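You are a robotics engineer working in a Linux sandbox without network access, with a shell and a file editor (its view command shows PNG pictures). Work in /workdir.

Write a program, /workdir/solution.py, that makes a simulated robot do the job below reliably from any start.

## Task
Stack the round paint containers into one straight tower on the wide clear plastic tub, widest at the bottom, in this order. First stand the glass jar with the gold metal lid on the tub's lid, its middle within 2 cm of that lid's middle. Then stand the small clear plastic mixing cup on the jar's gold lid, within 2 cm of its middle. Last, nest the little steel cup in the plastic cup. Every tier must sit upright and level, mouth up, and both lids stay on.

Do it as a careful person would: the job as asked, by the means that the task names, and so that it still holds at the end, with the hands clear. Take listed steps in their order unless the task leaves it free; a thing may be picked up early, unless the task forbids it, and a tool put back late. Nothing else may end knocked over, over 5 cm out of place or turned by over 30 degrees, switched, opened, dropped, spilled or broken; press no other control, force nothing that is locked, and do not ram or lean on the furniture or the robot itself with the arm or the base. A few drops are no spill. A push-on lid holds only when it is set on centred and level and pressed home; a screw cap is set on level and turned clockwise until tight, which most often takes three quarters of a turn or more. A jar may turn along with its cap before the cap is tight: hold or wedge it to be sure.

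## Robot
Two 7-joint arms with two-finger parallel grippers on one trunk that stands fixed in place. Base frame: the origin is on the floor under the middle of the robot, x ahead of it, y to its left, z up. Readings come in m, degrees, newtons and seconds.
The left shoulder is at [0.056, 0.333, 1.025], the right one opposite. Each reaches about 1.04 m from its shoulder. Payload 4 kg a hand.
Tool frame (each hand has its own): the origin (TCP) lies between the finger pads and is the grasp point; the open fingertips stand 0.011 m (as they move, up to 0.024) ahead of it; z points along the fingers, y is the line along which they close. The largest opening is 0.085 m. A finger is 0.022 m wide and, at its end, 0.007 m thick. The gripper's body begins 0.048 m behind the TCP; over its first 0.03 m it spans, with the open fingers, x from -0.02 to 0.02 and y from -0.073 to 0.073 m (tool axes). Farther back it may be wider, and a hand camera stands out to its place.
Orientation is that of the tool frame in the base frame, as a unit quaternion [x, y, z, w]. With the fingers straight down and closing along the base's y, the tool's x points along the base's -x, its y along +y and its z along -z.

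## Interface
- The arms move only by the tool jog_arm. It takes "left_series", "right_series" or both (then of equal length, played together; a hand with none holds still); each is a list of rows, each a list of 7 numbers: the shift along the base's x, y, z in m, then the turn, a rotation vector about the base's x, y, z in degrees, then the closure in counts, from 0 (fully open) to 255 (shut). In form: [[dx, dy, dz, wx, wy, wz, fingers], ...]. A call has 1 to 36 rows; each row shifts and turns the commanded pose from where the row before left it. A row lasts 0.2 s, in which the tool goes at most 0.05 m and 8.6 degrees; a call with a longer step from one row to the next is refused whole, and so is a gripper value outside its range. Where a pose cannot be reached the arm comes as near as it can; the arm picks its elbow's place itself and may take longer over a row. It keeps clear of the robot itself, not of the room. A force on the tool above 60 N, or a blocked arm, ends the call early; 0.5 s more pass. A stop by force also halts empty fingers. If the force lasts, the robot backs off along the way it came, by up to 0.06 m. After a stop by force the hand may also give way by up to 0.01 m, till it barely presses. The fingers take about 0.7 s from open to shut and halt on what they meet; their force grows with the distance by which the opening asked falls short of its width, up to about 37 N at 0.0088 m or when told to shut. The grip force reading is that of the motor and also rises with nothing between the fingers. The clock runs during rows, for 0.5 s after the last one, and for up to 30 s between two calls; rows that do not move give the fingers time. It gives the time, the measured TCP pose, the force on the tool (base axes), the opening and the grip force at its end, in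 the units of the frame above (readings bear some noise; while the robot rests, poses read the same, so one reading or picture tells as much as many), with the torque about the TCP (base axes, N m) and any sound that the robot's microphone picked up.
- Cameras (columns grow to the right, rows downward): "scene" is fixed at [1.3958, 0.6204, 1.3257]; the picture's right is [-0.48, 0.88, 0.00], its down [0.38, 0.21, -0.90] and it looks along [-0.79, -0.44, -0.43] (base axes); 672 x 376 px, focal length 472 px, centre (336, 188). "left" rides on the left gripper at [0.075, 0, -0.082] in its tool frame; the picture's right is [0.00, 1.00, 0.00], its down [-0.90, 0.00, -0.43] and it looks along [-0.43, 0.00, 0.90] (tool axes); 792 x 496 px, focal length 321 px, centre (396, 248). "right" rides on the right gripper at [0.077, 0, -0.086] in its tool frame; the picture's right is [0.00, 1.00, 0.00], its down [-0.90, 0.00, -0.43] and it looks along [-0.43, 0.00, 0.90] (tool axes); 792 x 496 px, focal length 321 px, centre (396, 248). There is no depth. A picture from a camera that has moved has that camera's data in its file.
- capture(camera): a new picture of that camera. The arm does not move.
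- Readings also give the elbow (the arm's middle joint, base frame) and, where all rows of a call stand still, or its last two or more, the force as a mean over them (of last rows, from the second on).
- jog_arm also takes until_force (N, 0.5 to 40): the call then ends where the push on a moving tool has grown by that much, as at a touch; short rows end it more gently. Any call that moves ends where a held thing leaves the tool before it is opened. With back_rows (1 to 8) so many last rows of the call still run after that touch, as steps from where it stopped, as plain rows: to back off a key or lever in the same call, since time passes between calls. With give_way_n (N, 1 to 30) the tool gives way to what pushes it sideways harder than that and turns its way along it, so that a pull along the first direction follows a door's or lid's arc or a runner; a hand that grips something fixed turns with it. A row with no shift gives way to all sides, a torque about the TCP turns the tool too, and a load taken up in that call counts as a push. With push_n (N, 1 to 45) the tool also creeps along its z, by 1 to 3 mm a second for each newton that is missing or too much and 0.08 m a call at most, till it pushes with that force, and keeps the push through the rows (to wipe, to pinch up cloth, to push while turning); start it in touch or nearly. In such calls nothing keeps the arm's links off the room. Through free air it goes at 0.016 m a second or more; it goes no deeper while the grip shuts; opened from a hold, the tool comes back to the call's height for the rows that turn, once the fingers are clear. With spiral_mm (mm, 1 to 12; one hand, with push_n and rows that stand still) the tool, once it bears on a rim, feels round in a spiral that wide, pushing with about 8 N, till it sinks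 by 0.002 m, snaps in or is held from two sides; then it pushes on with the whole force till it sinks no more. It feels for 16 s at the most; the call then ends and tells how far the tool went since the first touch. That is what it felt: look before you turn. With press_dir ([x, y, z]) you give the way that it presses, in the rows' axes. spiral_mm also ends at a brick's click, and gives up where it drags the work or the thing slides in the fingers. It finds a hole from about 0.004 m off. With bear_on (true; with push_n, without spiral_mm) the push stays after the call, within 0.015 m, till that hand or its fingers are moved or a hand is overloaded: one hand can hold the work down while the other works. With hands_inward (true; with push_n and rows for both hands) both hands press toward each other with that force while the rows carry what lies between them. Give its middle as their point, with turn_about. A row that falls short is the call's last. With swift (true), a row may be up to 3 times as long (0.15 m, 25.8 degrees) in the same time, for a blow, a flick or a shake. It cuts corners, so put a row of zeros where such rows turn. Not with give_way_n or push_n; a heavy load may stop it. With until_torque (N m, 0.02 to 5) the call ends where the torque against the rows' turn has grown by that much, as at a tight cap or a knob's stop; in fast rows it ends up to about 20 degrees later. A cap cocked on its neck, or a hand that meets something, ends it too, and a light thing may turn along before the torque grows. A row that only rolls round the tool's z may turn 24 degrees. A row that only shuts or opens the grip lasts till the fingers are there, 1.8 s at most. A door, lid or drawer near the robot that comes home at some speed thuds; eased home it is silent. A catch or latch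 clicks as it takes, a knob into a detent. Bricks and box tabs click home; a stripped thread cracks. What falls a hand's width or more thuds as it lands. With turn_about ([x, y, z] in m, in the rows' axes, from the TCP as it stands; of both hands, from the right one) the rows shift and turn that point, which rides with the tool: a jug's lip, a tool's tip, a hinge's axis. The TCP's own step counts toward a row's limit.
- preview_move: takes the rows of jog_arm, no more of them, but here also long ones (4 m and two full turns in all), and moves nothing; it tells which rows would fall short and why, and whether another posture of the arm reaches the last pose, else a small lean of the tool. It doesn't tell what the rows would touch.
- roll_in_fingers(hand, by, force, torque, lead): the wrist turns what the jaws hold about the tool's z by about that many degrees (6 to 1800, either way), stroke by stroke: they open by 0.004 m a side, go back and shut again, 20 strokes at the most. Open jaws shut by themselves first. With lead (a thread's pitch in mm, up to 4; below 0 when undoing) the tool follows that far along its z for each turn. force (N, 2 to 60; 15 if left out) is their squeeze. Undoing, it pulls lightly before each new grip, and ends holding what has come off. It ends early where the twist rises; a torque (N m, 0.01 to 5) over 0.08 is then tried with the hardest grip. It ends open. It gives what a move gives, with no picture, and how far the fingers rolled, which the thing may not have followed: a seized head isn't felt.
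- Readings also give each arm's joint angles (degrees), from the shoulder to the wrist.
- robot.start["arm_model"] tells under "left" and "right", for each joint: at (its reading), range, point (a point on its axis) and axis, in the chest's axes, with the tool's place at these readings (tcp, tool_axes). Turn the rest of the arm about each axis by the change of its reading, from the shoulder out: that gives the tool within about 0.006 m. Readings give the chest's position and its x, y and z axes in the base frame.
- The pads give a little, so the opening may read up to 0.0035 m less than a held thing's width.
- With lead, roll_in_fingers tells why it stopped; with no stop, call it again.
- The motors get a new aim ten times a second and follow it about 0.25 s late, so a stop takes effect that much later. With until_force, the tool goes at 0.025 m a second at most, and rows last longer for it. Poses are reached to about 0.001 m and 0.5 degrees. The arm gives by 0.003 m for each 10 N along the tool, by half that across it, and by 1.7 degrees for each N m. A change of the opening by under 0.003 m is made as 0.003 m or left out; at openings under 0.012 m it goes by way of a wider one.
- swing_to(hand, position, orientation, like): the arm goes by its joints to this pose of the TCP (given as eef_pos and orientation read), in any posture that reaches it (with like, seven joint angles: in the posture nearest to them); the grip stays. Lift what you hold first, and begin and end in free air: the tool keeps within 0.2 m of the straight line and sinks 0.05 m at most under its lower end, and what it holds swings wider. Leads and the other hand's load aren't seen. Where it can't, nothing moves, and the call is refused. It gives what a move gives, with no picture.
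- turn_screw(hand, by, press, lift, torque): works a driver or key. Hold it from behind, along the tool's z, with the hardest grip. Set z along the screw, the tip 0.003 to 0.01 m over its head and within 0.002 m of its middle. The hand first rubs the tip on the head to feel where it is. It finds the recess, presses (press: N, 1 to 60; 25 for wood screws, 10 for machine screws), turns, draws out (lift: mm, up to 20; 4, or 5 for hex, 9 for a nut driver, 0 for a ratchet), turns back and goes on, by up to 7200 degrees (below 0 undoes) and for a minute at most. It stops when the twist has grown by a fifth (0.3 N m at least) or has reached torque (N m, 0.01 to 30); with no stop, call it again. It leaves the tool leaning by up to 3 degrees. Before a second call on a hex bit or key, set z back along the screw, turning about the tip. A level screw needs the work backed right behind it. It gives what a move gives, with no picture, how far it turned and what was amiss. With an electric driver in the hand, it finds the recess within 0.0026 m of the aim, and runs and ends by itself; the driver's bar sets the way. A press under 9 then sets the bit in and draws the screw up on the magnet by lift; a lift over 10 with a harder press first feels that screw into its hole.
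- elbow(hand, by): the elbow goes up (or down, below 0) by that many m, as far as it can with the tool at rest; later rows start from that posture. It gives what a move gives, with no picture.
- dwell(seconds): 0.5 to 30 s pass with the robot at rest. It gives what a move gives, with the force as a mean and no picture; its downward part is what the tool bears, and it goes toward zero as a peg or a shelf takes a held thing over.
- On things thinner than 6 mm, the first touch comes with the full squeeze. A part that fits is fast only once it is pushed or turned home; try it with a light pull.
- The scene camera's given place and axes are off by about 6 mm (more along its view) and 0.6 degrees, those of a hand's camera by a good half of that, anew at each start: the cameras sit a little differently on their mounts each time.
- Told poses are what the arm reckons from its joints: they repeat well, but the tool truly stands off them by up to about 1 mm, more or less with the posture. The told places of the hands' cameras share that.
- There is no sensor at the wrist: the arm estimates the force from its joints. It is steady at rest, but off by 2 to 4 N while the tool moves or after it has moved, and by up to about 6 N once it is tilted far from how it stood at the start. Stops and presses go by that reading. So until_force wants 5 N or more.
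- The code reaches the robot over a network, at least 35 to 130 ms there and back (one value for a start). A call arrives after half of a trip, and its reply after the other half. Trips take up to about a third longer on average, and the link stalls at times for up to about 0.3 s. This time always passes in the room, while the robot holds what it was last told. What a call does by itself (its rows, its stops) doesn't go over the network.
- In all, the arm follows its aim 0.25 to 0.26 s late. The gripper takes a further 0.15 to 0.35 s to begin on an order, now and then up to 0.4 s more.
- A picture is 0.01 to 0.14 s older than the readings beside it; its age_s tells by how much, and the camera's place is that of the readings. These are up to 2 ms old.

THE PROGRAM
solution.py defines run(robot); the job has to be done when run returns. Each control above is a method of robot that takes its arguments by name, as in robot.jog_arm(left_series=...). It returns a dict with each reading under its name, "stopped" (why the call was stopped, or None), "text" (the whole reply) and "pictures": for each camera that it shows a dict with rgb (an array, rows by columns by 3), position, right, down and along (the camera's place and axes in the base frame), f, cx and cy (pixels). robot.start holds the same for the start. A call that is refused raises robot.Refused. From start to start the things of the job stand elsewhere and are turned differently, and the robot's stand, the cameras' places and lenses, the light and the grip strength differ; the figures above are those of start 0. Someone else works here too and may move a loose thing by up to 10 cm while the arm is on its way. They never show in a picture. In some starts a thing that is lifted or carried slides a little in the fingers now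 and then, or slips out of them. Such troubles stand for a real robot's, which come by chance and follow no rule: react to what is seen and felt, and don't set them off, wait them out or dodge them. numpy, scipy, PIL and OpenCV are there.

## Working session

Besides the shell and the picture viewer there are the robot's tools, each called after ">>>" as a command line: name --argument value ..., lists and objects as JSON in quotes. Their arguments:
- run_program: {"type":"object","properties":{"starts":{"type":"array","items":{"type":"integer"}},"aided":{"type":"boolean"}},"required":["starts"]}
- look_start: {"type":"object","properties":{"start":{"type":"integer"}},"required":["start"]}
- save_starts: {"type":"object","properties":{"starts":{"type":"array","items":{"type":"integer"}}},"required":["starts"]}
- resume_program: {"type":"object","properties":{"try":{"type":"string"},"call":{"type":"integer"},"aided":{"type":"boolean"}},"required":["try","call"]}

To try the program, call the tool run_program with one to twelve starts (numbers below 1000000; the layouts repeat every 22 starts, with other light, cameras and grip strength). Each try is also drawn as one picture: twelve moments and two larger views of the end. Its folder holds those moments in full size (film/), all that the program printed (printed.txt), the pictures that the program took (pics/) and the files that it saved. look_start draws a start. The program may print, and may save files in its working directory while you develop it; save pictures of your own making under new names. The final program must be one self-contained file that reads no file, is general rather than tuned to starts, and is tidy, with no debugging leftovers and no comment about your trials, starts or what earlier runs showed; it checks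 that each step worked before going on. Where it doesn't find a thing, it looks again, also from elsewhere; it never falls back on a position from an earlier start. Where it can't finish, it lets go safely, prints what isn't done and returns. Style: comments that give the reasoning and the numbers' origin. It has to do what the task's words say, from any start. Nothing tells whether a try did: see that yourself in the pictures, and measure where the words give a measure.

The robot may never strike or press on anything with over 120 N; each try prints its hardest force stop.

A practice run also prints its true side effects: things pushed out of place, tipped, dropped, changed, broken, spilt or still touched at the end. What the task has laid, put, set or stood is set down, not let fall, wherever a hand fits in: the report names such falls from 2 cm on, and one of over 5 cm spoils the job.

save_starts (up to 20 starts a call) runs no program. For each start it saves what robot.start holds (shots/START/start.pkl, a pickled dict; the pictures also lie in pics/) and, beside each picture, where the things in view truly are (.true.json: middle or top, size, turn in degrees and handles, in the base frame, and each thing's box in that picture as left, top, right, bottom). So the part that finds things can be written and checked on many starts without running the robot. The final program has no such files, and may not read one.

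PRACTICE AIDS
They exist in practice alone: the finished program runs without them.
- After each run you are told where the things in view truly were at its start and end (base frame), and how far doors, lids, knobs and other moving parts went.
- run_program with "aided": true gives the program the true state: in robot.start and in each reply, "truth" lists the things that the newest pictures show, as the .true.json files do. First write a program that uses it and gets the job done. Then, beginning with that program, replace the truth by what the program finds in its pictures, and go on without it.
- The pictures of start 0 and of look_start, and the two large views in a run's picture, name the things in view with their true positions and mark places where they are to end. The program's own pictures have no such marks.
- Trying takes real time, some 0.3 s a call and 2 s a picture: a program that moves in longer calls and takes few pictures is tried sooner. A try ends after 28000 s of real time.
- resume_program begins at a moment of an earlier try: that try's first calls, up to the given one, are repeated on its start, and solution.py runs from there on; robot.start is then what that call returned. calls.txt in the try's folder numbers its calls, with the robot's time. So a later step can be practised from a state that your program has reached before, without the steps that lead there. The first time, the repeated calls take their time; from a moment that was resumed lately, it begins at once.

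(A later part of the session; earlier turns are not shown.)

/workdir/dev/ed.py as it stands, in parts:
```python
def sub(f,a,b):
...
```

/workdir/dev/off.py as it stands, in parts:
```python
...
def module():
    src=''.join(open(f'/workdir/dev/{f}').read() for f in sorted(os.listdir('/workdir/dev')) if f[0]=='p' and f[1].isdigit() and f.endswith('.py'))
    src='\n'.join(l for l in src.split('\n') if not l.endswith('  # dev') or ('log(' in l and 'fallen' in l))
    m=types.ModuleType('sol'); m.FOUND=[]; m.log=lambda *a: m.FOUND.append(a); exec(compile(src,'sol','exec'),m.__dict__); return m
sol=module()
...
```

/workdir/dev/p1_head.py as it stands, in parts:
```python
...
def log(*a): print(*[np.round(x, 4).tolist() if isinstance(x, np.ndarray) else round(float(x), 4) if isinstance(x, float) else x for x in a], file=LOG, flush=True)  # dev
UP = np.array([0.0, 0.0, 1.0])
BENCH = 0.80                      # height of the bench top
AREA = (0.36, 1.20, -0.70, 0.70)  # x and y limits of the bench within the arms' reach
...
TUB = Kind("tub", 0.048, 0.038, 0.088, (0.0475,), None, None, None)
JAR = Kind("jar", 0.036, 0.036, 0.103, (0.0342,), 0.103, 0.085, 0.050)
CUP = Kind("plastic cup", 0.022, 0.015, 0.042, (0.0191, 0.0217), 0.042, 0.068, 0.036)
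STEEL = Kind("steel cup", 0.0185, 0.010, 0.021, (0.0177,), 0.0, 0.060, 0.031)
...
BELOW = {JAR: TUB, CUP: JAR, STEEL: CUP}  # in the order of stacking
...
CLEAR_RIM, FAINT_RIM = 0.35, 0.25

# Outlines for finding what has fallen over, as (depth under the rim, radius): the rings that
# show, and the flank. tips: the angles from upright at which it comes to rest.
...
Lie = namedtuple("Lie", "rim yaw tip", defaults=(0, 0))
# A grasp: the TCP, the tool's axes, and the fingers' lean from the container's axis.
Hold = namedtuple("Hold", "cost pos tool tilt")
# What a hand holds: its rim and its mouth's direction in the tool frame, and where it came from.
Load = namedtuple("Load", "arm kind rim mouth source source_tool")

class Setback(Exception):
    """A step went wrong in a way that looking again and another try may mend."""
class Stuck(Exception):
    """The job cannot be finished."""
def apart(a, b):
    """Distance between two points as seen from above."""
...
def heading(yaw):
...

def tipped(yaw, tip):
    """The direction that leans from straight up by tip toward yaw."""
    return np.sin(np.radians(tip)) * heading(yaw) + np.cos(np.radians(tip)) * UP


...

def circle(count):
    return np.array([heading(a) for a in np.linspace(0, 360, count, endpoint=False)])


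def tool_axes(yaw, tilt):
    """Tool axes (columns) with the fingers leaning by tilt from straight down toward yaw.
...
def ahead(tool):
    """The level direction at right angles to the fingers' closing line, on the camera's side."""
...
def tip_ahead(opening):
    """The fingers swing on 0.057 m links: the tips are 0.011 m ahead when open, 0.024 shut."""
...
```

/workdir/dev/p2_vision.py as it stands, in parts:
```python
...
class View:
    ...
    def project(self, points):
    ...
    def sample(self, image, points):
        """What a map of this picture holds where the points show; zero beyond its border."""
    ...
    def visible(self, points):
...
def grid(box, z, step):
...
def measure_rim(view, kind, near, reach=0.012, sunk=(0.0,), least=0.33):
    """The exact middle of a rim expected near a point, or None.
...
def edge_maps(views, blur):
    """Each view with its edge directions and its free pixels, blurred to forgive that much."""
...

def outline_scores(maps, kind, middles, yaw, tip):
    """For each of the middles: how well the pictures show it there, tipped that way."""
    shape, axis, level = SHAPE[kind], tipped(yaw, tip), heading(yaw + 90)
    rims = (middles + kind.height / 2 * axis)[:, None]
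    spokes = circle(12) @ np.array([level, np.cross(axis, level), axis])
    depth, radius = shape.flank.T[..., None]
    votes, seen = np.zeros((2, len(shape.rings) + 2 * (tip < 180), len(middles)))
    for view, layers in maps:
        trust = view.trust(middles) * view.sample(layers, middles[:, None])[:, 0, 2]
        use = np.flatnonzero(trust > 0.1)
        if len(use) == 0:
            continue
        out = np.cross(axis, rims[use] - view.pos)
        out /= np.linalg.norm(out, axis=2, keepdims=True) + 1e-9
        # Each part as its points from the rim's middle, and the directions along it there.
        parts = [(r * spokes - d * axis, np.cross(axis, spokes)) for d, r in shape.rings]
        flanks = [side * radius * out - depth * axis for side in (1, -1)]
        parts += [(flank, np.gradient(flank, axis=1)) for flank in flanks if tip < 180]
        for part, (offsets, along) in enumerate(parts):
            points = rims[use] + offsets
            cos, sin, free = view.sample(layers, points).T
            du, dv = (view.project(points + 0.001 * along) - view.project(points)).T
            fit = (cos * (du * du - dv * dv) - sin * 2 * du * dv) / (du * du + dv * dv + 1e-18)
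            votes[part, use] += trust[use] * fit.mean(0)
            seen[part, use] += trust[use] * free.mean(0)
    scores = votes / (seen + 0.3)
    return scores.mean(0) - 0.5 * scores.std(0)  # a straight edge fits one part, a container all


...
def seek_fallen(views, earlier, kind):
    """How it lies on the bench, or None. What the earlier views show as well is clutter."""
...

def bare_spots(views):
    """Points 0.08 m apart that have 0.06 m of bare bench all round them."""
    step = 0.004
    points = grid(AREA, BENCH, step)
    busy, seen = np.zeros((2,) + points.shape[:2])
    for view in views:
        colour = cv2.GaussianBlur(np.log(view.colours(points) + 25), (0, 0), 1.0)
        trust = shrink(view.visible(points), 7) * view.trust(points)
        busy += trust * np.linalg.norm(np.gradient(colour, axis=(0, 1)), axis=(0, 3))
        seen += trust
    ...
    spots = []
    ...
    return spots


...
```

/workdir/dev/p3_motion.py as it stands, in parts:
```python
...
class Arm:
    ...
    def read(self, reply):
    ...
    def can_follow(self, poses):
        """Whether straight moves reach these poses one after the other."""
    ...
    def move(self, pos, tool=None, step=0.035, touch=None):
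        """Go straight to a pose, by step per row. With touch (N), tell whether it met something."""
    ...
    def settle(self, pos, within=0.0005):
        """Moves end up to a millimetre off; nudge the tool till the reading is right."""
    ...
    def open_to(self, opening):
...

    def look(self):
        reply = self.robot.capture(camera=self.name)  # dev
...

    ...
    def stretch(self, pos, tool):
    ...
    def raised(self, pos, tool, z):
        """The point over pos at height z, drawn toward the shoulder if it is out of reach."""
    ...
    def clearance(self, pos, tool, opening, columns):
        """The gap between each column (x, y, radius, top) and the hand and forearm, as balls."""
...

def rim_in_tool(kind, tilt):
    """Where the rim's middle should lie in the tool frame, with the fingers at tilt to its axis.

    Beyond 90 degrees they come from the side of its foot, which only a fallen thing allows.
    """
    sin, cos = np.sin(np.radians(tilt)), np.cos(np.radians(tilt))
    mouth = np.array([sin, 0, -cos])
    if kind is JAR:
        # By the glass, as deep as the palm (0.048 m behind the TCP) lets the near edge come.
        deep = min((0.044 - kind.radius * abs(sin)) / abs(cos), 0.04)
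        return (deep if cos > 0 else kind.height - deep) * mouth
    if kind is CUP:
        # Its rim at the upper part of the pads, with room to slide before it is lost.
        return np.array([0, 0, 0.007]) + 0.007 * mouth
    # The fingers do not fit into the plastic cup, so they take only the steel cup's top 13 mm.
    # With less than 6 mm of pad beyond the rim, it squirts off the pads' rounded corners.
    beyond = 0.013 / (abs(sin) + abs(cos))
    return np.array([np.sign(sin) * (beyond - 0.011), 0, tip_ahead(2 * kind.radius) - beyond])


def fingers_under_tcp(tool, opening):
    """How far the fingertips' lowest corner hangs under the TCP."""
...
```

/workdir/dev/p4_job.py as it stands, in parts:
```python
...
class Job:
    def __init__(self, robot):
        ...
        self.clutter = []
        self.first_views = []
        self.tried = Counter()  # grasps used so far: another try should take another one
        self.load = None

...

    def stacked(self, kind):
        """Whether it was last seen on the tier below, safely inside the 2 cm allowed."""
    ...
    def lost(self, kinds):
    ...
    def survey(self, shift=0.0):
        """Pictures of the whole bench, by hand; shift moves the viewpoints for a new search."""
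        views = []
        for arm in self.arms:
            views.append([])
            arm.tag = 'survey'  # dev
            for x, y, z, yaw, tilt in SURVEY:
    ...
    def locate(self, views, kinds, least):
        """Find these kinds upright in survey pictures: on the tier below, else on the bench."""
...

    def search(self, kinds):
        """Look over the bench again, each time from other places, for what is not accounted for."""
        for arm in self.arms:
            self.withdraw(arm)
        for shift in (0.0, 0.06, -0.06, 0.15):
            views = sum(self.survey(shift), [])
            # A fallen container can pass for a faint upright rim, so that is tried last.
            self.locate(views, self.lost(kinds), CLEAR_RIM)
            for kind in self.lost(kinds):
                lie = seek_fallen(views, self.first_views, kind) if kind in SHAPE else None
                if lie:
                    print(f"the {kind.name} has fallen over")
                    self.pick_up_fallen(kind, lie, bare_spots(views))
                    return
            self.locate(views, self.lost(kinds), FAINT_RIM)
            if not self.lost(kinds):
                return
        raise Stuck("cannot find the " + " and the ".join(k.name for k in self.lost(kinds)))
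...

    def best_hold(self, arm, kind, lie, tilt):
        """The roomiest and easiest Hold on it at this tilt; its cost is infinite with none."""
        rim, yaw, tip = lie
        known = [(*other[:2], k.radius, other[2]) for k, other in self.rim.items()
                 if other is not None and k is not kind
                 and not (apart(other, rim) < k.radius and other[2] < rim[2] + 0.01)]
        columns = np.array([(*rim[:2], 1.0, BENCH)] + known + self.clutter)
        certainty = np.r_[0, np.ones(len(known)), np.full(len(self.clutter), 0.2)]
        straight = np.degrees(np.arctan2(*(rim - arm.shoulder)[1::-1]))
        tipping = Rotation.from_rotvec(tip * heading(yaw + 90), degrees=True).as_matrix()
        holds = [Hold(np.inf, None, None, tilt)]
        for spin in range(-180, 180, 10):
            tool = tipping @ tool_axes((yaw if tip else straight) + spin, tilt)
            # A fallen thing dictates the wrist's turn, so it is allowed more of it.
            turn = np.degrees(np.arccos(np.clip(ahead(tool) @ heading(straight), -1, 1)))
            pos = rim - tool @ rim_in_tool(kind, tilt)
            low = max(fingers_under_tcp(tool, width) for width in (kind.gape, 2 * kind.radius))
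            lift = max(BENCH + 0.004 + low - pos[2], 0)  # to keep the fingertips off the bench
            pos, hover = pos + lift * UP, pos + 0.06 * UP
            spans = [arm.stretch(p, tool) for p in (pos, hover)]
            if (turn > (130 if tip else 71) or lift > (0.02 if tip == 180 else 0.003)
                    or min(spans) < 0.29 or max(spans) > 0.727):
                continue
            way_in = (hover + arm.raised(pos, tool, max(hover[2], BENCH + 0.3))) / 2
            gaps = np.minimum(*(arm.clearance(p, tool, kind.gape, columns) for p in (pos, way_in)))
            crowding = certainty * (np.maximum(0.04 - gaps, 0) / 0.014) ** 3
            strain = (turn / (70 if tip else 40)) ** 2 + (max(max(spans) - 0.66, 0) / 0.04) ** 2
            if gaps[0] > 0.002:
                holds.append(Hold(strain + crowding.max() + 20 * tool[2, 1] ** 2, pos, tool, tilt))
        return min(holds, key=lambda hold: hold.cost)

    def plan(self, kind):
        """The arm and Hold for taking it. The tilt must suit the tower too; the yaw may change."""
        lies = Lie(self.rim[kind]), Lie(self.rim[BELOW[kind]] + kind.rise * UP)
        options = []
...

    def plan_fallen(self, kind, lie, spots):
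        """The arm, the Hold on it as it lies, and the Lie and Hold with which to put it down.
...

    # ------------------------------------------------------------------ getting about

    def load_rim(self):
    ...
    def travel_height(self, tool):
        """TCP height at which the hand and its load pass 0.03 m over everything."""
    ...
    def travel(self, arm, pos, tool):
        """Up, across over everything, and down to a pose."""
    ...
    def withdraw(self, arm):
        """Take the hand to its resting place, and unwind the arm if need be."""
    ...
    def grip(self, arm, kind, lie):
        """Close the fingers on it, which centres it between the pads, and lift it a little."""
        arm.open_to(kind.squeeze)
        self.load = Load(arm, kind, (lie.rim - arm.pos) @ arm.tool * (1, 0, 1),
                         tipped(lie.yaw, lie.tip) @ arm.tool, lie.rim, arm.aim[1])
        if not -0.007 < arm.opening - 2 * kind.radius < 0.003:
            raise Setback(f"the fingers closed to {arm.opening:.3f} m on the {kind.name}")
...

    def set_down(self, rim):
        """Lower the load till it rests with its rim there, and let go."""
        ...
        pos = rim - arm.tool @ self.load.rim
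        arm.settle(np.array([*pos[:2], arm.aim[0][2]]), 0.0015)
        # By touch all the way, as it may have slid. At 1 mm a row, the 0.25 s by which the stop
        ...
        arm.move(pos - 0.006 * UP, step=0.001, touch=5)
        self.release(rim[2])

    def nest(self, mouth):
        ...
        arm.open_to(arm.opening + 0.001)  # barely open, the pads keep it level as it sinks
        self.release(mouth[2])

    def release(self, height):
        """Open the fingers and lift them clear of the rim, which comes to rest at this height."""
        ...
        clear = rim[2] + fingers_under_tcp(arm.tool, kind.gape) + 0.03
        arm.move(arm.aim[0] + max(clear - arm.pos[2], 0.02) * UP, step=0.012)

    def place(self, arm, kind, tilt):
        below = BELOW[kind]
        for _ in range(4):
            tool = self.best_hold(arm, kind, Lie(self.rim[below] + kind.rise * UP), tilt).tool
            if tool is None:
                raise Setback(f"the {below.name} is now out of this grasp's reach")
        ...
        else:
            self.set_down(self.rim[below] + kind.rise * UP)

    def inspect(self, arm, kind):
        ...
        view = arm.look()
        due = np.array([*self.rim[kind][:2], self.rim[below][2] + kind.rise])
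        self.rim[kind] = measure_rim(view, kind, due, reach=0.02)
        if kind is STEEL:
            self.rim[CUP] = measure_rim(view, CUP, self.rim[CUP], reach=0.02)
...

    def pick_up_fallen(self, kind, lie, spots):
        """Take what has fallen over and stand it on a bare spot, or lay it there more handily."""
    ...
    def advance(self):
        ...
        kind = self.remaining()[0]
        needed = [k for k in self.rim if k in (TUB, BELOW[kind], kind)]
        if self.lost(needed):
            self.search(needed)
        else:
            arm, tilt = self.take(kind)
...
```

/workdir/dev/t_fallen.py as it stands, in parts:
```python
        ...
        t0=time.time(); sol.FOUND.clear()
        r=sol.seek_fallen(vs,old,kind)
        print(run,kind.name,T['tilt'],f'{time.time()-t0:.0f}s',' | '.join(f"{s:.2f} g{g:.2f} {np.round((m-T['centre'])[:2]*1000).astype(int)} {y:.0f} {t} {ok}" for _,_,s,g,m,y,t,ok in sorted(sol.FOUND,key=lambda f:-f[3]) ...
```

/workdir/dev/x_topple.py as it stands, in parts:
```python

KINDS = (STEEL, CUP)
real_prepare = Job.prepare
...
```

View /workdir/runs/024_start54/film.png

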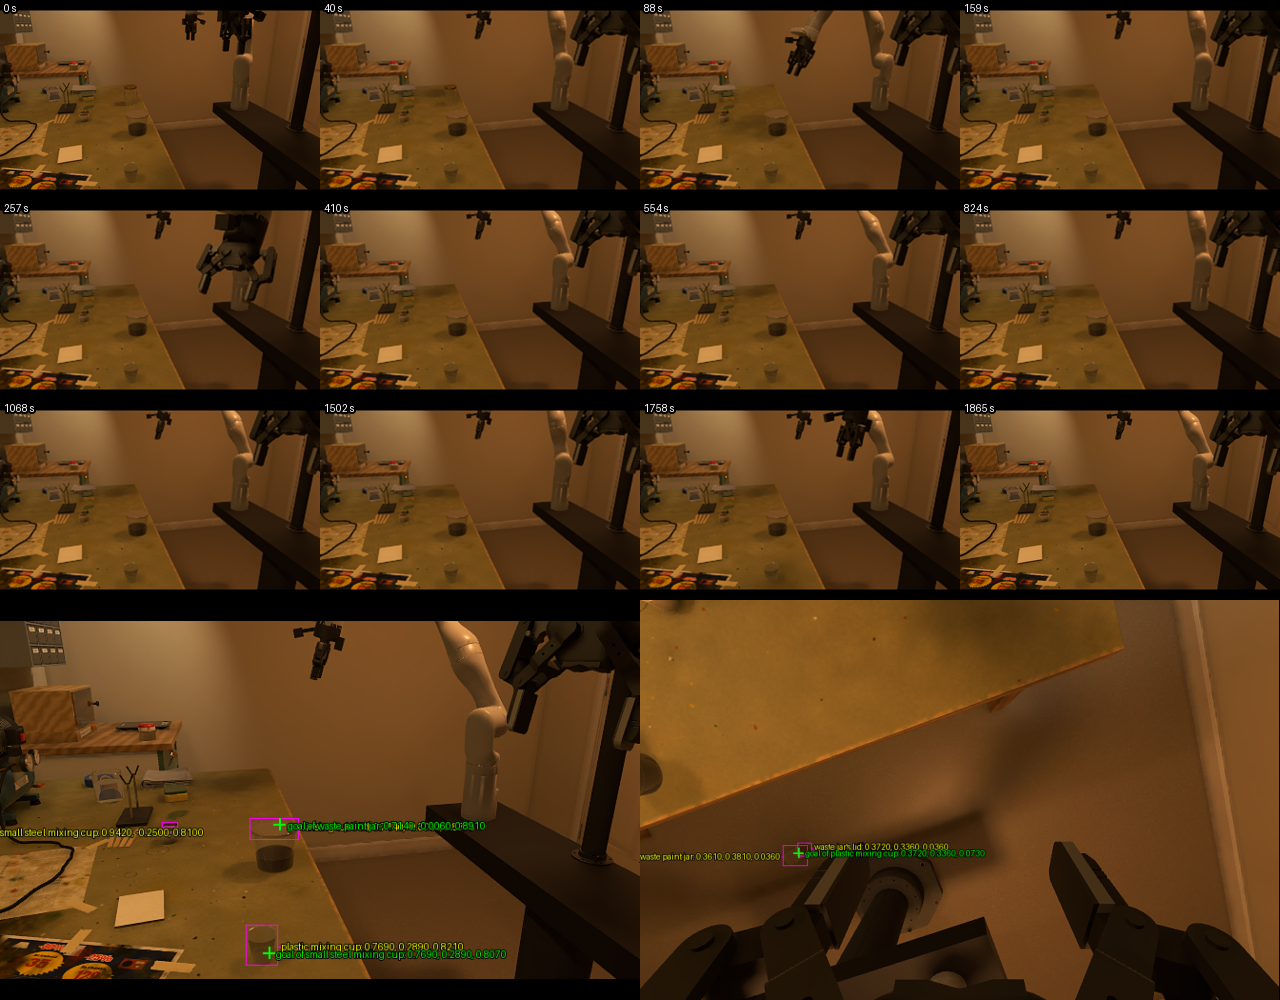

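```bash
cd /workdir; for f in $(grep -l "left the tool" runs/00*/log.txt runs/01*/log.txt runs/02[12]*/log.txt); do echo == $f; grep -m1 -B6 -A14 "left the tool" $f | grep -E "^[0-9]|look" | sed 's/J \[[^]]*\]//; s/the commanded pose is now the measured one//; s/(.plastic[^)]*) //; s/(.small[^)]*)//' | cut -c1-190 | awk '/left the tool/{a=1; print; next} !a{print} a&&/look/&&!b{print; b=1}'; done; cat dev/slides.py
```

```text
== runs/005_start2/log.txt
109.6 left [0.6201, 0.1135, 0.8396] open 0.0652 gf 0.1 F [-0.2, -1.2, 0.9] [17.6, 37.7, -4.9, 110.5, -38.1, -4.2, 39.5] None
look at small steel mixing cup [('rinsing t', [0.701, -0.002, 0.887], 0), ('plastic m', [0.702, -0.003, 1.012], 0), ('waste jar', [0.701, -0.003, 0.985], 0), ]
111.8 left [0.6204, 0.1135, 0.8407] open 0.0352 gf 22.5 F [-0.7, -2.1, 2.9] [18.3, 37.5, -3.8, 110.2, -38.1, -3.3, 39.8] None
look shut small steel mixing cup [('rinsing t', [0.701, -0.002, 0.887], 0), ('plastic m', [0.702, -0.003, 1.012], 0), ('waste jar', [0.701, -0.003, 0.985], 0), ]
112.8 left [0.6203, 0.1132, 0.8682] open 0.0264 gf 0.0 F [-0.6, -2.4, -1.5] [22.1, 33.9, 2.0, 109.2, -38.9, 2.5, 38.7] stopped in row 3 (left hand): the held thing left the tool; 
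look lift small steel mixing cup [('rinsing t', [0.701, -0.002, 0.887], 0), ('plastic m', [0.702, -0.003, 1.012], 0), ('waste jar', [0.701, -0.003, 0.985], 0), ]
== runs/007_start32/log.txt
47.5 right [0.7021, -0.3903, 0.878] open 0.0703 gf 32.7 F [-1.1, -2.7, 0.1] [17.3, 41.6, 36.9, 95.6, -57.3, 28.4, 47.3] None
look shut waste jar's lid [('rinsing t', [0.714, -0.006, 0.887], 0), ('plastic m', [0.769, 0.289, 0.821], 0), ('waste jar', [0.703, -0.39, 0.897], 0), ]
49.4 right [0.7025, -0.3898, 0.9381] open 0.0699 gf 32.4 F [-1.2, -2.0, -1.8] [21.8, 38.0, 44.8, 91.8, -50.4, 36.9, 39.6] None
look lift waste jar's lid [('rinsing t', [0.714, -0.006, 0.887], 0), ('plastic m', [0.769, 0.289, 0.821], 0), ('waste jar', [0.701, -0.39, 0.953], 2), ]
50.9 right [0.7025, -0.3908, 1.0149] open 0.0605 gf 0.1 F [-0.2, -3.2, 0.2] [25.1, 34.2, 51.7, 84.6, -43.2, 47.6, 31.9] stopped in row 4 (right hand): the held thing left the tool; 
look before waste jar's lid [('rinsing t', [0.714, -0.006, 0.887], 0), ('plastic m', [0.769, 0.289, 0.821], 0), ('waste jar', [0.682, -0.552, 0.836], 90), ]
== runs/017_start26/log.txt
  look 10 ('waste j', [0.72, -0.179, 0.897], 0) 
82.8 right [0.7205, -0.1791, 0.8726] open 0.0717 gf 25.1 F [-0.5, 2.6, 0.6]  
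84.3 right [0.7202, -0.1782, 0.9019] open 0.0717 gf 24.6 F [-0.7, 2.2, -1.1]  
  look 11 ('waste j', [0.72, -0.178, 0.927], 0) 
87.0 right [0.7201, -0.1782, 0.9884] open 0.0504 gf 0.0 F [-1.7, 2.9, 0.1]  stopped in row 5 (right hand): the held thing left the tool; 
  look 12 ('waste j', [0.684, -0.051, 0.836], 90) 
== runs/017_start38/log.txt
  look 10 ('waste j', [0.804, -0.203, 0.897], 0) 
86.2 right [0.8039, -0.2022, 0.8753] open 0.0722 gf 28.6 F [-1.7, -1.1, 1.8]  
87.7 right [0.8036, -0.2019, 0.9046] open 0.0718 gf 28.8 F [-0.4, 2.6, -2.9]  
  look 11 ('waste j', [0.803, -0.203, 0.926], 0) 
90.9 right [0.8042, -0.2015, 1.0098] open 0.05 gf 0.1 F [-1.6, -1.6, 1.2]  stopped in row 6 (right hand): the held thing left the tool; 
  look 12 ('waste j', [0.802, -0.196, 0.897], 0) 
== runs/022_start54/log.txt
  look 34 ('waste j', [0.736, -0.555, 0.897], 0) 
289.8 right [0.7369, -0.5562, 0.8743] open 0.0705 gf 39.4 F [-0.5, 0.4, -0.9]  
291.2 right [0.7363, -0.5559, 0.904] open 0.0705 gf 40.0 F [-1.1, -0.5, -2.5]  
  look 35 ('waste j', [0.736, -0.555, 0.927], 0) 
293.4 right [0.7363, -0.555, 0.9995] open 0.0504 gf 0.0 F [0.4, -0.5, -0.6]  stopped in row 5 (right hand): the held thing left the tool; 
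  look 36 ('waste j', [0.843, -0.638, 0.836], 90) 
import sys,json,glob,numpy as np
N={"waste jar's lid":'jar',"plastic mixing cup":'cup',"small steel mixing cup":'steel'}
W={'jar':(0.066,0.076),'cup':(0.037,0.046),'steel':(0.032,0.0385)}
for r in sys.argv[1:]:
    try: S=json.load(open(r+'/shots.json'))
    except Exception: continue
    out={}
    for s in S:
        for t in s.get('truth') or []:
            k=N.get(t['name'])
            if k and W[k][0]<s['opening']<W[k][1]:
                d=np.array(t['centre'])-s['pos']
                if np.linalg.norm(d)<0.05: out.setdefault(k,[]).append(f"{d[2]*1000:.0f}/{t['tilt']}")
    print(r[5:],' | '.join(k+' '+' '.join(v) for k,v in out.items()))
```

```bash
cd /workdir; python3 dev/slides.py runs/007* runs/009* runs/017* runs/019* runs/021* runs/022* runs/024* | cut -c1-200; ls runs/024_start54; head -c 600 runs/024_start54/calls.txt; ls -la --time-style=full-iso runs/024_start54/pics | awk '{print $7, $9}' | sed -n '4p;40p;80p;120p;200p;400p'
```

```text
007_start22 jar 19/0 19/0 18/0 19/0 19/0 -50/0 | cup -23/0 -23/0 -23/0 -24/0 -24/0 | steel -24/0 -23/0 -23/0 -22/0 -24/0
007_start23 jar 20/0 20/0 20/0 20/0 19/0 | cup -25/0 -24/0 -24/1 -25/0 -25/0 | steel -27/0 -27/0 -26/0 -27/0 -27/0
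007_start25 jar 19/0 20/0 20/0 20/0 19/0 -49/0 | cup -24/1 -25/2 -23/8 -22/8 -23/8 | steel -28/0 -27/0 -27/1 -27/1 -27/1
007_start26 jar 18/0 18/0 18/0 18/0 17/0 | cup -24/0 -24/0 -22/5 -21/7 -22/7 | steel -25/1 -25/1 -27/0 -27/0 -27/0
007_start27 jar 19/0 19/0 19/0 19/0 19/0 | cup -24/0 -25/0 -24/0 -24/0 -24/0 | steel -27/1 -28/1 -27/2 -27/2 -27/2
007_start30 jar 18/0 18/0 19/0 19/0 18/0 -48/0 | cup -23/0 -23/0 -23/0 -23/0 -23/0 | steel -28/0 -27/0 -27/0 -28/0 -27/0
007_start32 jar 19/0 15/2 | cup -21/0 -21/0 -21/1 -21/1 -21/1 | steel -26/0 -25/2 -10/25 -7/39 -4/51
007_start41 jar 19/0 20/0 20/0 20/0 19/0 -44/0 | cup -20/1 -20/1 -19/0 -19/1 -19/0 | steel -29/0 -29/0 -29/0 -28/0 -29/0
009_start22 jar 24/0 24/0 24/0 | cup -21/0 -20/0 -20/0 | steel -26/1 -25/1 -25/1 -25/1
009_start23 jar 24/0 23/0 23/0 | cup -21/0 -20/0 -20/0 | steel -28/0 -28/0 -28/0 -28/0
009_start26 jar -7/0
009_start30 jar 24/0 24/0 24/0 | cup -22/0 -22/0 -22/0 | steel -29/1 -29/0 -29/0 -28/1
009_start32 jar 24/0 24/0 24/0 | cup -21/1 -20/1 -20/1 | steel -23/0 -24/1 -24/1 -24/1
009_start41 jar 24/0 24/0 24/0 | cup -17/0 -16/1 -16/1 | steel -28/0 -28/0 -28/0 -28/0
017_start25 jar 23/0 24/0 24/0 | cup -22/0 -21/0 -21/0 | steel -23/1 -23/1 -22/1 -21/5
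017_start26 jar 25/0
017_start33 jar 23/0 23/0 24/0 | cup -20/0 -20/0 -19/0 | steel -24/0 -23/0 -23/0 -23/0
017_start34 jar 26/0 26/0 27/0 | cup -20/0 -20/0 -20/0 | steel -23/0 -23/0 -22/0 -23/0
017_start35 jar 20/0 21/0 21/0 | cup -21/0 -21/0 -21/0 | steel -24/0 -23/0 -23/0 -23/0
017_start36 jar 25/0 24/0 24/0 | cup -20/0 -20/0 -20/0 | steel -22/0 -22/0 -22/0 -22/0
017_start37 jar 24/0 24/0 25/0 | cup -21/0 -20/0 -20/0 | steel -24/1 -24/1 -23/1 -24/1
017_start38 jar 21/0 21/0 21/0 21/0
017_start39 jar 24/0 24/0 24/0 | cup -21/0 -21/0 -20/0 | steel -23/1 -23/1 -23/1 -23/1
017_start40 jar 23/0 22/0 23/0 | cup -21/0 -21/0 -21/0 | steel -22/1 -22/1 -22/1 -22/1
017_start42 jar 24/0 24/0 23/0 | cup -20/0 -20/0 -20/0 | steel -23/0 -23/0 -23/0 -23/0
017_start43 jar 24/0 24/0 24/0 | cup -21/0 -22/0 -21/0 | steel -24/0 -24/0 -24/0 -23/0
019_start66 jar 23/0 24/0 24/0 | cup -20/0 -20/1 -20/1 | steel -22/0 -22/0 -21/0 -21/0
019_start67 jar 24/0 24/0 23/0 | cup -20/0 -21/0 -20/0 | steel -23/0 -23/0 -24/0 -23/0
019_start68 jar 23/0 21/2 21/2 | cup -21/1 -19/9 -19/9 | steel -23/0 -23/0 -23/0 -23/2
019_start69 jar 24/0 22/1 22/1 | cup -19/6 -18/9 -18/9 | steel -23/0 -24/0 -24/0 -23/0
019_start70 jar 24/0 24/0 24/0 | cup -21/0 -20/0 -20/0 | steel -22/1 -22/1 -22/1 -22/1
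019_start71 jar 23/0 23/0 23/0 | cup -20/1 -21/1 -20/1 | steel -24/1 -24/0 -24/0 -24/0
019_start72 jar 25/0 24/0 24/0 | cup -21/0 -22/0 -22/0 | steel -23/0 -23/0 -23/1 -24/0
019_start73 jar 21/0 20/0 20/0 | cup -21/0 -21/0 -21/0 | steel -23/1 -22/1 -22/1 -22/1
019_start74 
019_start75 jar 25/0 23/0 23/0 | cup -20/0 -19/0 -19/0 | steel -24/1 -21/8 -21/8 -22/8
019_start76 jar 24/0 24/0 24/0 | cup -20/1 -20/1 -20/1 | steel -20/1 -21/1 -21/1 -21/1
021_start44 jar 24/0 18/2 21/0 20/0 21/0 | cup -20/0 -21/0 -20/0 | steel -22/0 -22/1 -22/1 -22/0
021_start46 jar 24/0 25/0 23/0 20/1 20/1 | cup -20/0 -20/1 -20/1 | steel -23/0 -24/0 -24/0 -23/3
022_start47 jar 24/0 18/3 14/0 23/0 23/0 23/0 | cup -20/0 -18/5 -18/5 | steel -24/1 -23/1 -23/1 -23/1
022_start49 jar 24/0 18/1 22/0 23/0 23/0 | cup -20/0 -21/0 -21/0 | steel -23/0 -23/0 -23/0 -23/0
022_start52 jar 24/0 23/0 22/0 22/0 22/0 | cup -21/0 -20/0 -20/0 | steel -24/0 -23/1 -23/1 -24/0
022_start53 jar 25/0 24/1 23/0 23/0 23/0 | cup -21/0 -21/2 -21/2 | steel -23/0 -23/0 -23/0 -24/0
022_start54 jar 25/0 24/0 23/0 31/1 19/0 12/5 13/5 | cup -21/0 -21/0 -21/0 | steel -21/1 -23/7 -23/7 -23/7
022_start55 jar 25/0
022_start56 jar 24/0 20/0 23/0 23/0 23/0 | cup -20/0 -21/0 -21/0 | steel -23/0 -23/1 -23/1 -22/1
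022_start57 jar 21/0 35/1 22/0 21/0 21/0 | cup -20/0 -21/0 -21/0 | steel -24/0 -23/0 -23/0 -23/0
022_start60 jar 21/0
022_start63 jar 25/0 26/0 23/0 23/0 23/0 | cup -17/0 -18/1 -17/1 | steel -23/0 -23/1 -23/1 -23/0
024_start54 jar 24/0
calls.txt
film
film.png
log.txt
pics
printed.txt
shots.json
solution.py
1 7.8 s swing_to
2 15.9 s swing_to
3 18.0 s jog_arm
4 18.1 s capture
5 20.4 s jog_arm
6 20.4 s capture
7 22.4 s jog_arm
8 22.4 s capture
9 24.8 s jog_arm
10 24.9 s capture
11 27.9 s jog_arm
12 30.2 s jog_arm
13 30.2 s capture
14 32.6 s jog_arm
15 32.6 s capture
16 34.6 s jog_arm
17 34.6 s capture
18 37.0 s jog_arm
19 37.0 s capture
20 40.2 s jog_arm
21 71.1 s jog_arm
22 73.7 s jog_arm
23 74.6 s jog_arm
24 74.7 s capture
25 75.9 s jog_arm
26 75.9 s capture
27 76.9 s jog_arm
28 79.9 s jog_arm
29 79.9 s capture
30 81.5 s jog_arm
31 82.9 s jog_arm
32 82.9 s capture
33 86.1 s jog_arm
34 88.4 s jog_00:00:00.000000000 000_left.json
00:00:00.000000000 057_left.json
00:00:00.000000000 109_right.json
00:00:00.000000000 166_right.json
00:00:00.000000000 272_left.json
00:00:00.000000000 540_right.json
```

```bash
cd /workdir/dev; mkdir -p ../dev_bak2 && cp p[0-9]*.py ../dev_bak2/; python3 - <<'E'
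from ed import sub
def between(f,a,b,new):
    f='/workdir/dev/'+f; s=open(f).read(); i=s.index(a); j=s.index(b,i); open(f,'w').write(s[:i]+new+s[j:])
between('p1_head.py','# Outlines for finding','# A grasp:','''# How a container lies: its rim's middle and, for the jar on its side, the heading of its lid.
Lie = namedtuple("Lie", "rim yaw", defaults=(None,))
''')
sub('p1_head.py','''# What a hand holds: its rim and its mouth's direction in the tool frame, and where it came from.
Load = namedtuple("Load", "arm kind rim mouth source source_tool")''','''# What a hand holds: its rim's middle in the tool frame, and the Lie and tool axes of its taking.
Load = namedtuple("Load", "arm kind rim source source_tool")''')
between('p1_head.py','def tipped(','def circle(','')
between('p2_vision.py','def outline_scores','def bare_spots','''def outline_scores(maps, middles, yaw):
    """For each of the middles: how well the pictures show the jar lying there, lid toward yaw."""
    axis = heading(yaw)
    rims = (middles + JAR.height / 2 * axis)[:, None]
    spokes = circle(12) @ np.array([heading(yaw + 90), UP, axis])
    # Each part as its points from the rim's middle and the directions along it there: the lid's
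    # two edges and the foot, and per view the two flanks of the glass, from 0.028 m under the rim.
    rings = [(radius * spokes - depth * axis, np.cross(axis, spokes))
             for depth, radius in ((0.0005, 0.0342), (0.012, 0.0342), (0.100, 0.035))]
    wall = np.linspace(0.028, 0.095, 6)[:, None] * axis
    votes, seen = np.zeros((2, 5, len(middles)))
    for view, layers in maps:
        trust = view.trust(middles) * view.sample(layers, middles[:, None])[:, 0, 2]
        use = np.flatnonzero(trust > 0.1)
        if len(use) == 0:
            continue
        out = np.cross(axis, rims[use] - view.pos)
        out *= JAR.radius / np.linalg.norm(out, axis=2, keepdims=True)
        for part, (offsets, along) in enumerate(rings + [(out - wall, axis), (-out - wall, axis)]):
            points = rims[use] + offsets
            cos, sin, free = view.sample(layers, points).T
            du, dv = (view.project(points + 0.001 * along) - view.project(points)).T
            fit = (cos * (du * du - dv * dv) - sin * 2 * du * dv) / (du * du + dv * dv + 1e-18)
            votes[part, use] += trust[use] * fit.mean(0)
            seen[part, use] += trust[use] * free.mean(0)
    scores = votes / (seen + 0.3)
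    return scores.mean(0) - 0.5 * scores.std(0)  # a straight edge fits one part, the jar all


def lying(middle, yaw):
    return Lie(middle + JAR.height / 2 * heading(yaw), yaw)


def middle_of(lie):
    return lie.rim - JAR.height / 2 * heading(lie.yaw)


def fit_outline(maps, lie):
    """(score, lie) of the jar's best fit within 0.016 m and 10 degrees of the given lie."""
    middle, yaw = middle_of(lie), lie.yaw
    for step, angle in ((0.0024, 4), (0.0008, 1.3)):
        near = middle + step * np.mgrid[-5:6, -5:6, 0:1].reshape(3, -1).T
        yaws = yaw + angle * np.arange(-2, 3)
        scores = np.array([outline_scores(maps, near, turned) for turned in yaws])
        i, j = np.unravel_index(scores.argmax(), scores.shape)
        middle, yaw = near[j], yaws[i]
    return scores.max(), lying(middle, yaw)


def lid_end_is_gold(views, lie):
    """The jar's outline fits end for end too, but its lid is the yellower end, by about 0.45."""
    arc = circle(36)[4:15] @ np.array([heading(lie.yaw + 90), UP, heading(lie.yaw)])  # the top
    ends = np.array([lie.rim + JAR.edges[0] * arc - depth * heading(lie.yaw)
                     for depth in (0.006, 0.097)])
    colours = [np.log(view.colours(ends) + 5) for view in views if view.visible(ends).all()]
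    bluer = [(foot - lid) @ (0, -1, 1) for lid, foot in colours]
    return bool(bluer) and np.median(bluer) > 0.25


def seek_fallen_jar(views, earlier):
    """How the jar lies on the bench, or None. What the earlier views show as well is clutter."""
    coarse, fine, old = edge_maps(views, 2.0), edge_maps(views, 0.8), edge_maps(earlier, 0.8)
    points, yaws = grid(AREA, BENCH + JAR.radius, 0.006), np.arange(0, 360, 15)
    parts = np.array_split(points.reshape(-1, 3), 4)  # remap takes 32767 rows at most
    rough = np.concatenate([outline_scores(coarse, part, yaw) for yaw in yaws for part in parts])
    rough = rough.reshape(len(yaws), *points.shape[:2])
    tops = np.argwhere(rough == ndimage.maximum_filter(rough, (5, 7, 7), mode="wrap"))
    best = 0.15, None  # the jar gains 0.2 or more, shadows and chance up to 0.13
    for k, i, j in sorted(tops, key=lambda top: -rough[tuple(top)])[:60]:
        score, lie = fit_outline(fine, lying(points[i, j], yaws[k]))
        gain = score - max(outline_scores(old, middle_of(lie)[None], lie.yaw)[0], 0)
        if gain > 0.1: log('    fallen', 'jar', score, gain, middle_of(lie), lie.yaw, 90, lid_end_is_gold(views, lie))  # dev
        if gain > best[0] and lid_end_is_gold(views, lie):
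            best = gain, lie
    return best[1]


''')
between('p3_motion.py','def rim_in_tool','def fingers_under_tcp','''def rim_in_tool(kind, tilt):
    """Where the rim's middle should lie in the tool frame, with the fingers at tilt to its axis."""
    sin, cos = np.sin(np.radians(tilt)), np.cos(np.radians(tilt))
    mouth = np.array([sin, 0, -cos])
    if kind is JAR:
        # By the glass, as deep as the palm (0.048 m behind the TCP) lets the near edge come.
        # Beyond 90 degrees that is the foot's edge, which only a jar on its side offers.
        deep = min((0.044 - kind.radius * abs(sin)) / abs(cos), 0.04)
        return (deep if cos > 0 else kind.height - deep) * mouth
    if kind is CUP:
        # Its rim at the upper part of the pads, with room to slide before it is lost.
        return np.array([0, 0, 0.007]) + 0.007 * mouth
    # The fingers do not fit into the plastic cup, so they take only the steel cup's top 13 mm.
    # With less than 6 mm of pad beyond the rim, it squirts off the pads' rounded corners.
    beyond = 0.013 / (sin + cos)
    return np.array([beyond - 0.011, 0, tip_ahead(2 * kind.radius) - beyond])


''')
sub('p4_job.py','''        self.first_views = []
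''','''        self.first_views = []
        self.shifts = [0.0, 0.06, -0.06, 0.15] * 2  # of the viewpoints, for each further survey
''')
between('p4_job.py','    def search(self','    def look(self','''    def search(self, kinds):
        """Look over the bench again, each time from other places, for what is not accounted for."""
        if not self.shifts:
            raise Stuck("cannot find the " + " and the ".join(kind.name for kind in kinds))
        for arm in self.arms:
            self.withdraw(arm)
        views = sum(self.survey(self.shifts.pop(0)), [])
        self.locate(views, kinds, CLEAR_RIM)
        # A jar on its side can pass for a faint upright rim, so those are tried last.
        lie = seek_fallen_jar(views, self.first_views) if JAR in self.lost(kinds) else None
        if lie:
            print("the jar has fallen over")
            self.pick_up_fallen_jar(lie, bare_spots(views))
        else:
            self.locate(views, self.lost(kinds), FAINT_RIM)

''')
between('p4_job.py','    def best_hold','    def plan(self','''    def best_hold(self, arm, kind, lie, tilt):
        """The roomiest and easiest Hold on it at this tilt; its cost is infinite with none."""
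        rim, yaw = lie
        known = [(*other[:2], k.radius, other[2]) for k, other in self.rim.items()
                 if other is not None and k is not kind
                 and not (apart(other, rim) < k.radius and other[2] < rim[2] + 0.01)]
        columns = np.array([(*rim[:2], 1.0, BENCH)] + known + self.clutter)  # the bench first
        certainty = np.r_[0, np.ones(len(known)), np.full(len(self.clutter), 0.2)]
        straight = np.degrees(np.arctan2(*(rim - arm.shoulder)[1::-1]))
        if yaw is None:
            frame, most_turn = tool_axes(straight, 0) @ tool_axes(0, 0).T, 71
        else:  # on its side it dictates the wrist's turn, so more of that is allowed
            frame, most_turn = np.column_stack([-UP, heading(yaw + 90), heading(yaw)]), 130
        holds = [Hold(np.inf, None, None, tilt)]
        for spin in range(-180, 180, 10):  # about its axis
            tool = frame @ tool_axes(spin, tilt)
            turn = np.degrees(np.arccos(np.clip(ahead(tool) @ heading(straight), -1, 1)))
            pos = rim - tool @ rim_in_tool(kind, tilt)
            hover = pos + 0.06 * UP
            spans = [arm.stretch(p, tool) for p in (pos, hover)]
            if (turn > most_turn or min(spans) < 0.29 or max(spans) > 0.727
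                    or pos[2] - fingers_under_tcp(tool, kind.gape) < BENCH + 0.005):
                continue
            way_in = (hover + arm.raised(pos, tool, max(hover[2], BENCH + 0.3))) / 2
            gaps = np.minimum(*(arm.clearance(p, tool, kind.gape, columns) for p in (pos, way_in)))
            crowding = certainty * (np.maximum(0.04 - gaps, 0) / 0.014) ** 3
            strain = (3.2 * (turn / most_turn) ** 2 + 20 * tool[2, 1] ** 2
                      + (max(max(spans) - 0.66, 0) / 0.04) ** 2)
            if gaps[0] > 0.002:
                holds.append(Hold(strain + crowding.max(), pos, tool, tilt))
        return min(holds, key=lambda hold: hold.cost)

''')
between('p4_job.py','    def plan_fallen','    # ------------------------------------------------------------------ getting about','''    def plan_fallen_jar(self, lie, spots):
        """The arm, the Hold on the lying jar, and the Lie and Hold with which to put it down.

        Fingers that come from the side of its lid can stand it up. Where the arms cannot reach
        round that far, it is first laid down again in a way that lets them.
        """
        spots = sorted(spots, key=lambda spot: apart(spot, lie.rim))[:16]
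        goals = [(0, Lie(spot + JAR.height * UP)) for spot in spots]
        for spot, yaw in itertools.product(spots, (-90, -45, 0, 45, 90)):
            goal = lying(spot + JAR.radius * UP, yaw)
            later = min(self.best_hold(arm, JAR, goal, 50).cost for arm in self.arms)
            goals.append((15 + later, goal))  # a second pick weighs like a hand 5 mm from a thing
        options = []
        for arm, tilt in itertools.product(self.arms, range(-150, 151, 10)):
            taking = self.best_hold(arm, JAR, lie, tilt)
            for later, goal in goals:
                if np.isfinite(taking.cost + later):
                    laying = self.best_hold(arm, JAR, goal, tilt)
                    cost = (taking.cost + laying.cost + later + 3 * apart(lie.rim, goal.rim)
                            + self.tried[JAR, arm, tilt])
                    if np.isfinite(cost):
                        options.append((cost, arm, taking, goal, laying))
        for cost, arm, taking, goal, laying in sorted(options, key=lambda option: option[0])[:300]:
            high = [(arm.raised(hold.pos, hold.tool, self.travel_height(hold.tool) + 0.08),
                     hold.tool) for hold in (taking, laying)]
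            if arm.can_follow([high[0], (taking.pos, taking.tool), *high,
                               (laying.pos, laying.tool), high[1], arm.rest]):
                self.tried[JAR, arm, taking.tilt] += 1
                log('PLANF', cost, arm.name, taking.tilt, taking.cost, taking.tool[:, 2], *lie, '->', *goal, laying.cost, laying.tool[:, 2], len(options))  # dev
                return arm, taking, goal, laying
            log('  no path', cost, arm.name, taking.tilt, *goal)  # dev
        raise Stuck("the fallen jar is out of reach")

''')
sub('p4_job.py','''        self.load = Load(arm, kind, (lie.rim - arm.pos) @ arm.tool * (1, 0, 1),
                         tipped(lie.yaw, lie.tip) @ arm.tool, lie.rim, arm.aim[1])
''','''        self.load = Load(arm, kind, (lie.rim - arm.pos) @ arm.tool * (1, 0, 1), lie, arm.aim[1])
''')
between('p4_job.py','    def set_down','        arm.settle(np.array([*pos[:2]','''    def set_down(self, lie):
        """Lower the load till it rests that way, and let go."""
        arm = self.load.arm
        pos = lie.rim - arm.tool @ self.load.rim
''')
sub('p4_job.py','self.release(rim[2])','self.release(lie)')
sub('p4_job.py','self.release(mouth[2])','self.release(Lie(mouth))')
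between('p4_job.py','    def release','        arm.move(arm.aim[0] + max(clear','''    def release(self, lie):
        """Open the fingers and lift them clear of what they held."""
        arm, kind = self.load.arm, self.load.kind
        self.rim[kind] = lie.rim if lie.yaw is None else None
        arm.open_to(kind.gape)
        self.load = None
        clear = lie.rim[2] + fingers_under_tcp(arm.tool, kind.gape) + 0.03
''')
sub('p4_job.py','''        below = BELOW[kind]
        for _ in range(4):
            tool = self.best_hold(arm, kind, Lie(self.rim[below] + kind.rise * UP), tilt).tool
''','''        below = BELOW[kind]
        for _ in range(4):
            tool = self.best_hold(arm, kind, self.due(kind), tilt).tool
''')
sub('p4_job.py','self.set_down(self.rim[below] + kind.rise * UP)','self.set_down(self.due(kind))')
sub('p4_job.py','lies = Lie(self.rim[kind]), Lie(self.rim[BELOW[kind]] + kind.rise * UP)','lies = Lie(self.rim[kind]), self.due(kind)')
sub('p4_job.py','''    def stacked(self, kind):''','''    def due(self, kind):
        """Its Lie in the finished tower."""
        return Lie(self.rim[BELOW[kind]] + kind.rise * UP)

    def stacked(self, kind):''')
sub('p4_job.py','''        due = np.array([*self.rim[kind][:2], self.rim[below][2] + kind.rise])
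        self.rim[kind] = measure_rim(view, kind, due, reach=0.02)
''','''        self.rim[kind] = measure_rim(view, kind, self.due(kind).rim, reach=0.02)
''')
between('p4_job.py','    def pick_up_fallen','        for arm in self.arms:\n            self.withdraw(arm)\n            arm.open_to','''    def pick_up_fallen_jar(self, lie, spots):
        """Take the lying jar and stand it on a bare spot, or lay it there more handily."""
        arm, taking, goal, laying = self.plan_fallen_jar(lie, spots)
        arm.open_to(JAR.gape)
        self.travel(arm, taking.pos + 0.085 * UP, taking.tool)
        seen = lie
        if taking.tool[2, 0] > -0.55:  # else the camera is underneath, and only touch can tell
            score, seen = fit_outline(edge_maps([arm.look()], 1.5), lie)
            log('SEEN', score, *seen, ((seen.rim - lie.rim) * 1000).round(1))  # dev
            if score < 0.08:  # one view makes about half the score of a survey
                raise Setback("the fallen jar is not where it was seen")
        turn = Rotation.from_euler("z", seen.yaw - lie.yaw, degrees=True).as_matrix()
        pos = seen.rim + turn @ (taking.pos - lie.rim)
        arm.move(pos + 0.065 * UP, turn @ taking.tool)
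        if arm.move(pos, step=0.005, touch=7):
            raise Setback("the fingers did not get round the fallen jar")
        self.grip(arm, JAR, seen)
        self.travel(arm, goal.rim + 0.025 * UP - laying.tool @ self.load.rim, laying.tool)
        self.set_down(goal)
        self.withdraw(arm)

    def recover(self):
        """After a setback: put back whatever is still held, and get the hands out of the way."""
        load = self.load
        if load and load.arm.opening > load.kind.squeeze + 0.002:
            if apart(load.source.rim, self.load_rim()) > 0.02:
                over = load.source.rim + 0.045 * UP - load.source_tool @ load.rim
                self.travel(load.arm, over, load.source_tool)
            self.set_down(load.source)
        elif load:
            self.rim[load.kind] = self.load = None
''')
sub('p4_job.py','''        needed = [k for k in self.rim if k in (TUB, BELOW[kind], kind)]
        if self.lost(needed):
            self.search(needed)
''','''        lost = self.lost(k for k in self.rim if k in (TUB, BELOW[kind], kind))
        if lost:
            self.search(lost)
''')
sub('x_topple.py','KINDS = (STEEL, CUP)','KINDS = (JAR,)')
sub('t_fallen.py','sol.seek_fallen(vs,old,kind)','sol.seek_fallen_jar(vs,old)')
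E
python3 - <<'E'
import sys; sys.path.insert(0,'/workdir/dev')
from off import *
from scipy.spatial.transform import Rotation as R
print(np.allclose(sol.tool_axes(40,0)@sol.tool_axes(0,0).T, R.from_euler('z',40,degrees=True).as_matrix()))
f=np.column_stack([-sol.UP, sol.heading(120), sol.heading(30)]); print(np.linalg.det(f), (f@sol.tool_axes(0,60)).round(2), sol.tool_axes(30,-30).round(2))
E
timeout 200 python3 t_fallen.py "[JAR]" 018_start53 018_start57; cd ..; sh dev/build.sh final; python3 -m pyflakes solution.py 2>&1 | head; awk 'length>100' solution.py
```

```text
True
1.0 [[ 0.75  0.5  -0.43]
 [ 0.43 -0.87 -0.25]
 [-0.5   0.   -0.87]] [[ 0.75  0.5  -0.43]
 [ 0.43 -0.87 -0.25]
 [-0.5   0.   -0.87]]
018_start53 jar 90 28s 0.23 g0.19 [-1  1] 168 90 True | 0.17 g0.15 [ 8 -2] 346 90 False | 0.13 g0.12 [  1 -31] 350 90 False 30
018_start57 jar 90 30s 0.30 g0.26 [2 0] 350 90 True | 0.23 g0.19 [-8  2] 169 90 False | 0.13 g0.13 [ -9 -10] 83 90 False 24
1078 solution.py
python3.13: No module named pyflakes
        rows = [[*(b - a), *Rotation.from_matrix(to @ start.T).as_rotvec(degrees=True), self.closure]
```

```bash
cd /workdir; wc -l dev/p[0-9]*.py; python3 - <<'E'
import glob,re,collections
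C=collections.Counter(); rows=collections.defaultdict(list)
for f in sorted(glob.glob('runs/01[79]*/log.txt')+glob.glob('runs/02[12]*/log.txt')):
    L=open(f).read().split('\n')
    for i,l in enumerate(L):
        if l.startswith('RESULT') and 'steel' not in l:
            k=l.split()[1]; prev=[x for x in L[max(0,i-8):i] if 'as much as was asked' in x]
            C[k,bool(prev)]+=1
            if prev: rows[k].append(int(re.search(r'row (\d+)',prev[-1]).group(1)))
            else: print(f,[x[:120] for x in L[i-6:i-3]])
print(C,{k:sorted(v) for k,v in rows.items()})
E
```

```text
   97 dev/p1_head.py
  398 dev/p2_vision.py
  153 dev/p3_motion.py
  455 dev/p4_job.py
 1103 total
runs/017_start39/log.txt ['130.1 left [0.6379, -0.0989, 1.0497] open 0.0405 gf 21.2 F [0.9, -0.9, 0.6] J [55, 40, 39, 61, -32, 56, 17] ', '135.1 left [0.638, -0.0988, 1.0332] open 0.0405 gf 21.5 F [-1.2, -0.6, 4.0] J [55, 40, 38, 64, -33, 53, 18] ', '136.7 left [0.6379, -0.0989, 1.0292] open 0.068 gf 0.1 F [-1.2, -0.2, -0.9] J [55, 40, 38, 64, -33, 53, 19] ']
runs/019_start66/log.txt ['130.1 left [0.7582, 0.0619, 1.0483] open 0.0409 gf 24.1 F [-0.8, 1.9, 1.6] J [7, 41, -30, 60, 29, 48, -16] ', '135.1 left [0.7582, 0.0618, 1.0321] open 0.0409 gf 24.4 F [-1.6, 3.1, 6.0] J [7, 41, -29, 63, 29, 45, -17] ', '136.9 left [0.758, 0.062, 1.0321] open 0.0683 gf 0.2 F [-1.1, 2.1, 1.9] J [7, 42, -29, 62, 29, 46, -17] ']
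runs/019_start70/log.txt ['135.6 left [0.6183, 0.0871, 1.0493] open 0.0397 gf 13.6 F [-1.4, 0.3, -0.6] J [2, 25, -31, 85, 21, 44, -16] ', '140.8 left [0.6185, 0.0867, 1.0325] open 0.0397 gf 14.2 F [-1.7, 1.8, 4.3] J [3, 25, -30, 87, 23, 41, -17] ', '142.8 left [0.6183, 0.0867, 1.0325] open 0.0676 gf 0.1 F [-1.3, 0.3, -3.0] J [3, 25, -30, 87, 23, 41, -17] ']
runs/019_start76/log.txt ['93.5 right [0.7123, -0.0062, 0.9786] open 0.0704 gf 29.9 F [-1.0, 1.6, 0.2] J [22, 40, -6, 67, 7, 41, -4] ', '98.5 right [0.7125, -0.0058, 0.9617] open 0.0704 gf 30.0 F [-1.0, 0.9, 4.2] J [23, 41, -6, 69, 7, 39, -4] ', '100.8 right [0.7125, -0.0059, 0.9617] open 0.0848 gf 0.0 F [-0.7, 0.9, 1.4] J [23, 41, -6, 69, 7, 39, -4] ']
Counter({('jar', True): 29, ('plastic', True): 27, ('plastic', False): 3, ('jar', False): 1}) {'jar': [17, 18, 19, 19, 19, 19, 19, 20, 20, 20, 20, 20, 20, 20, 20, 21, 21, 21, 21, 21, 21, 21, 21, 22, 22, 22, 23, 23, 23], 'plastic': [19, 19, 19, 20, 20, 20, 20, 21, 21, 21, 21, 21, 21, 22, 22, 22, 22, 22, 22, 22, 22, 22, 23, 23, 23, 23, 23]}
```

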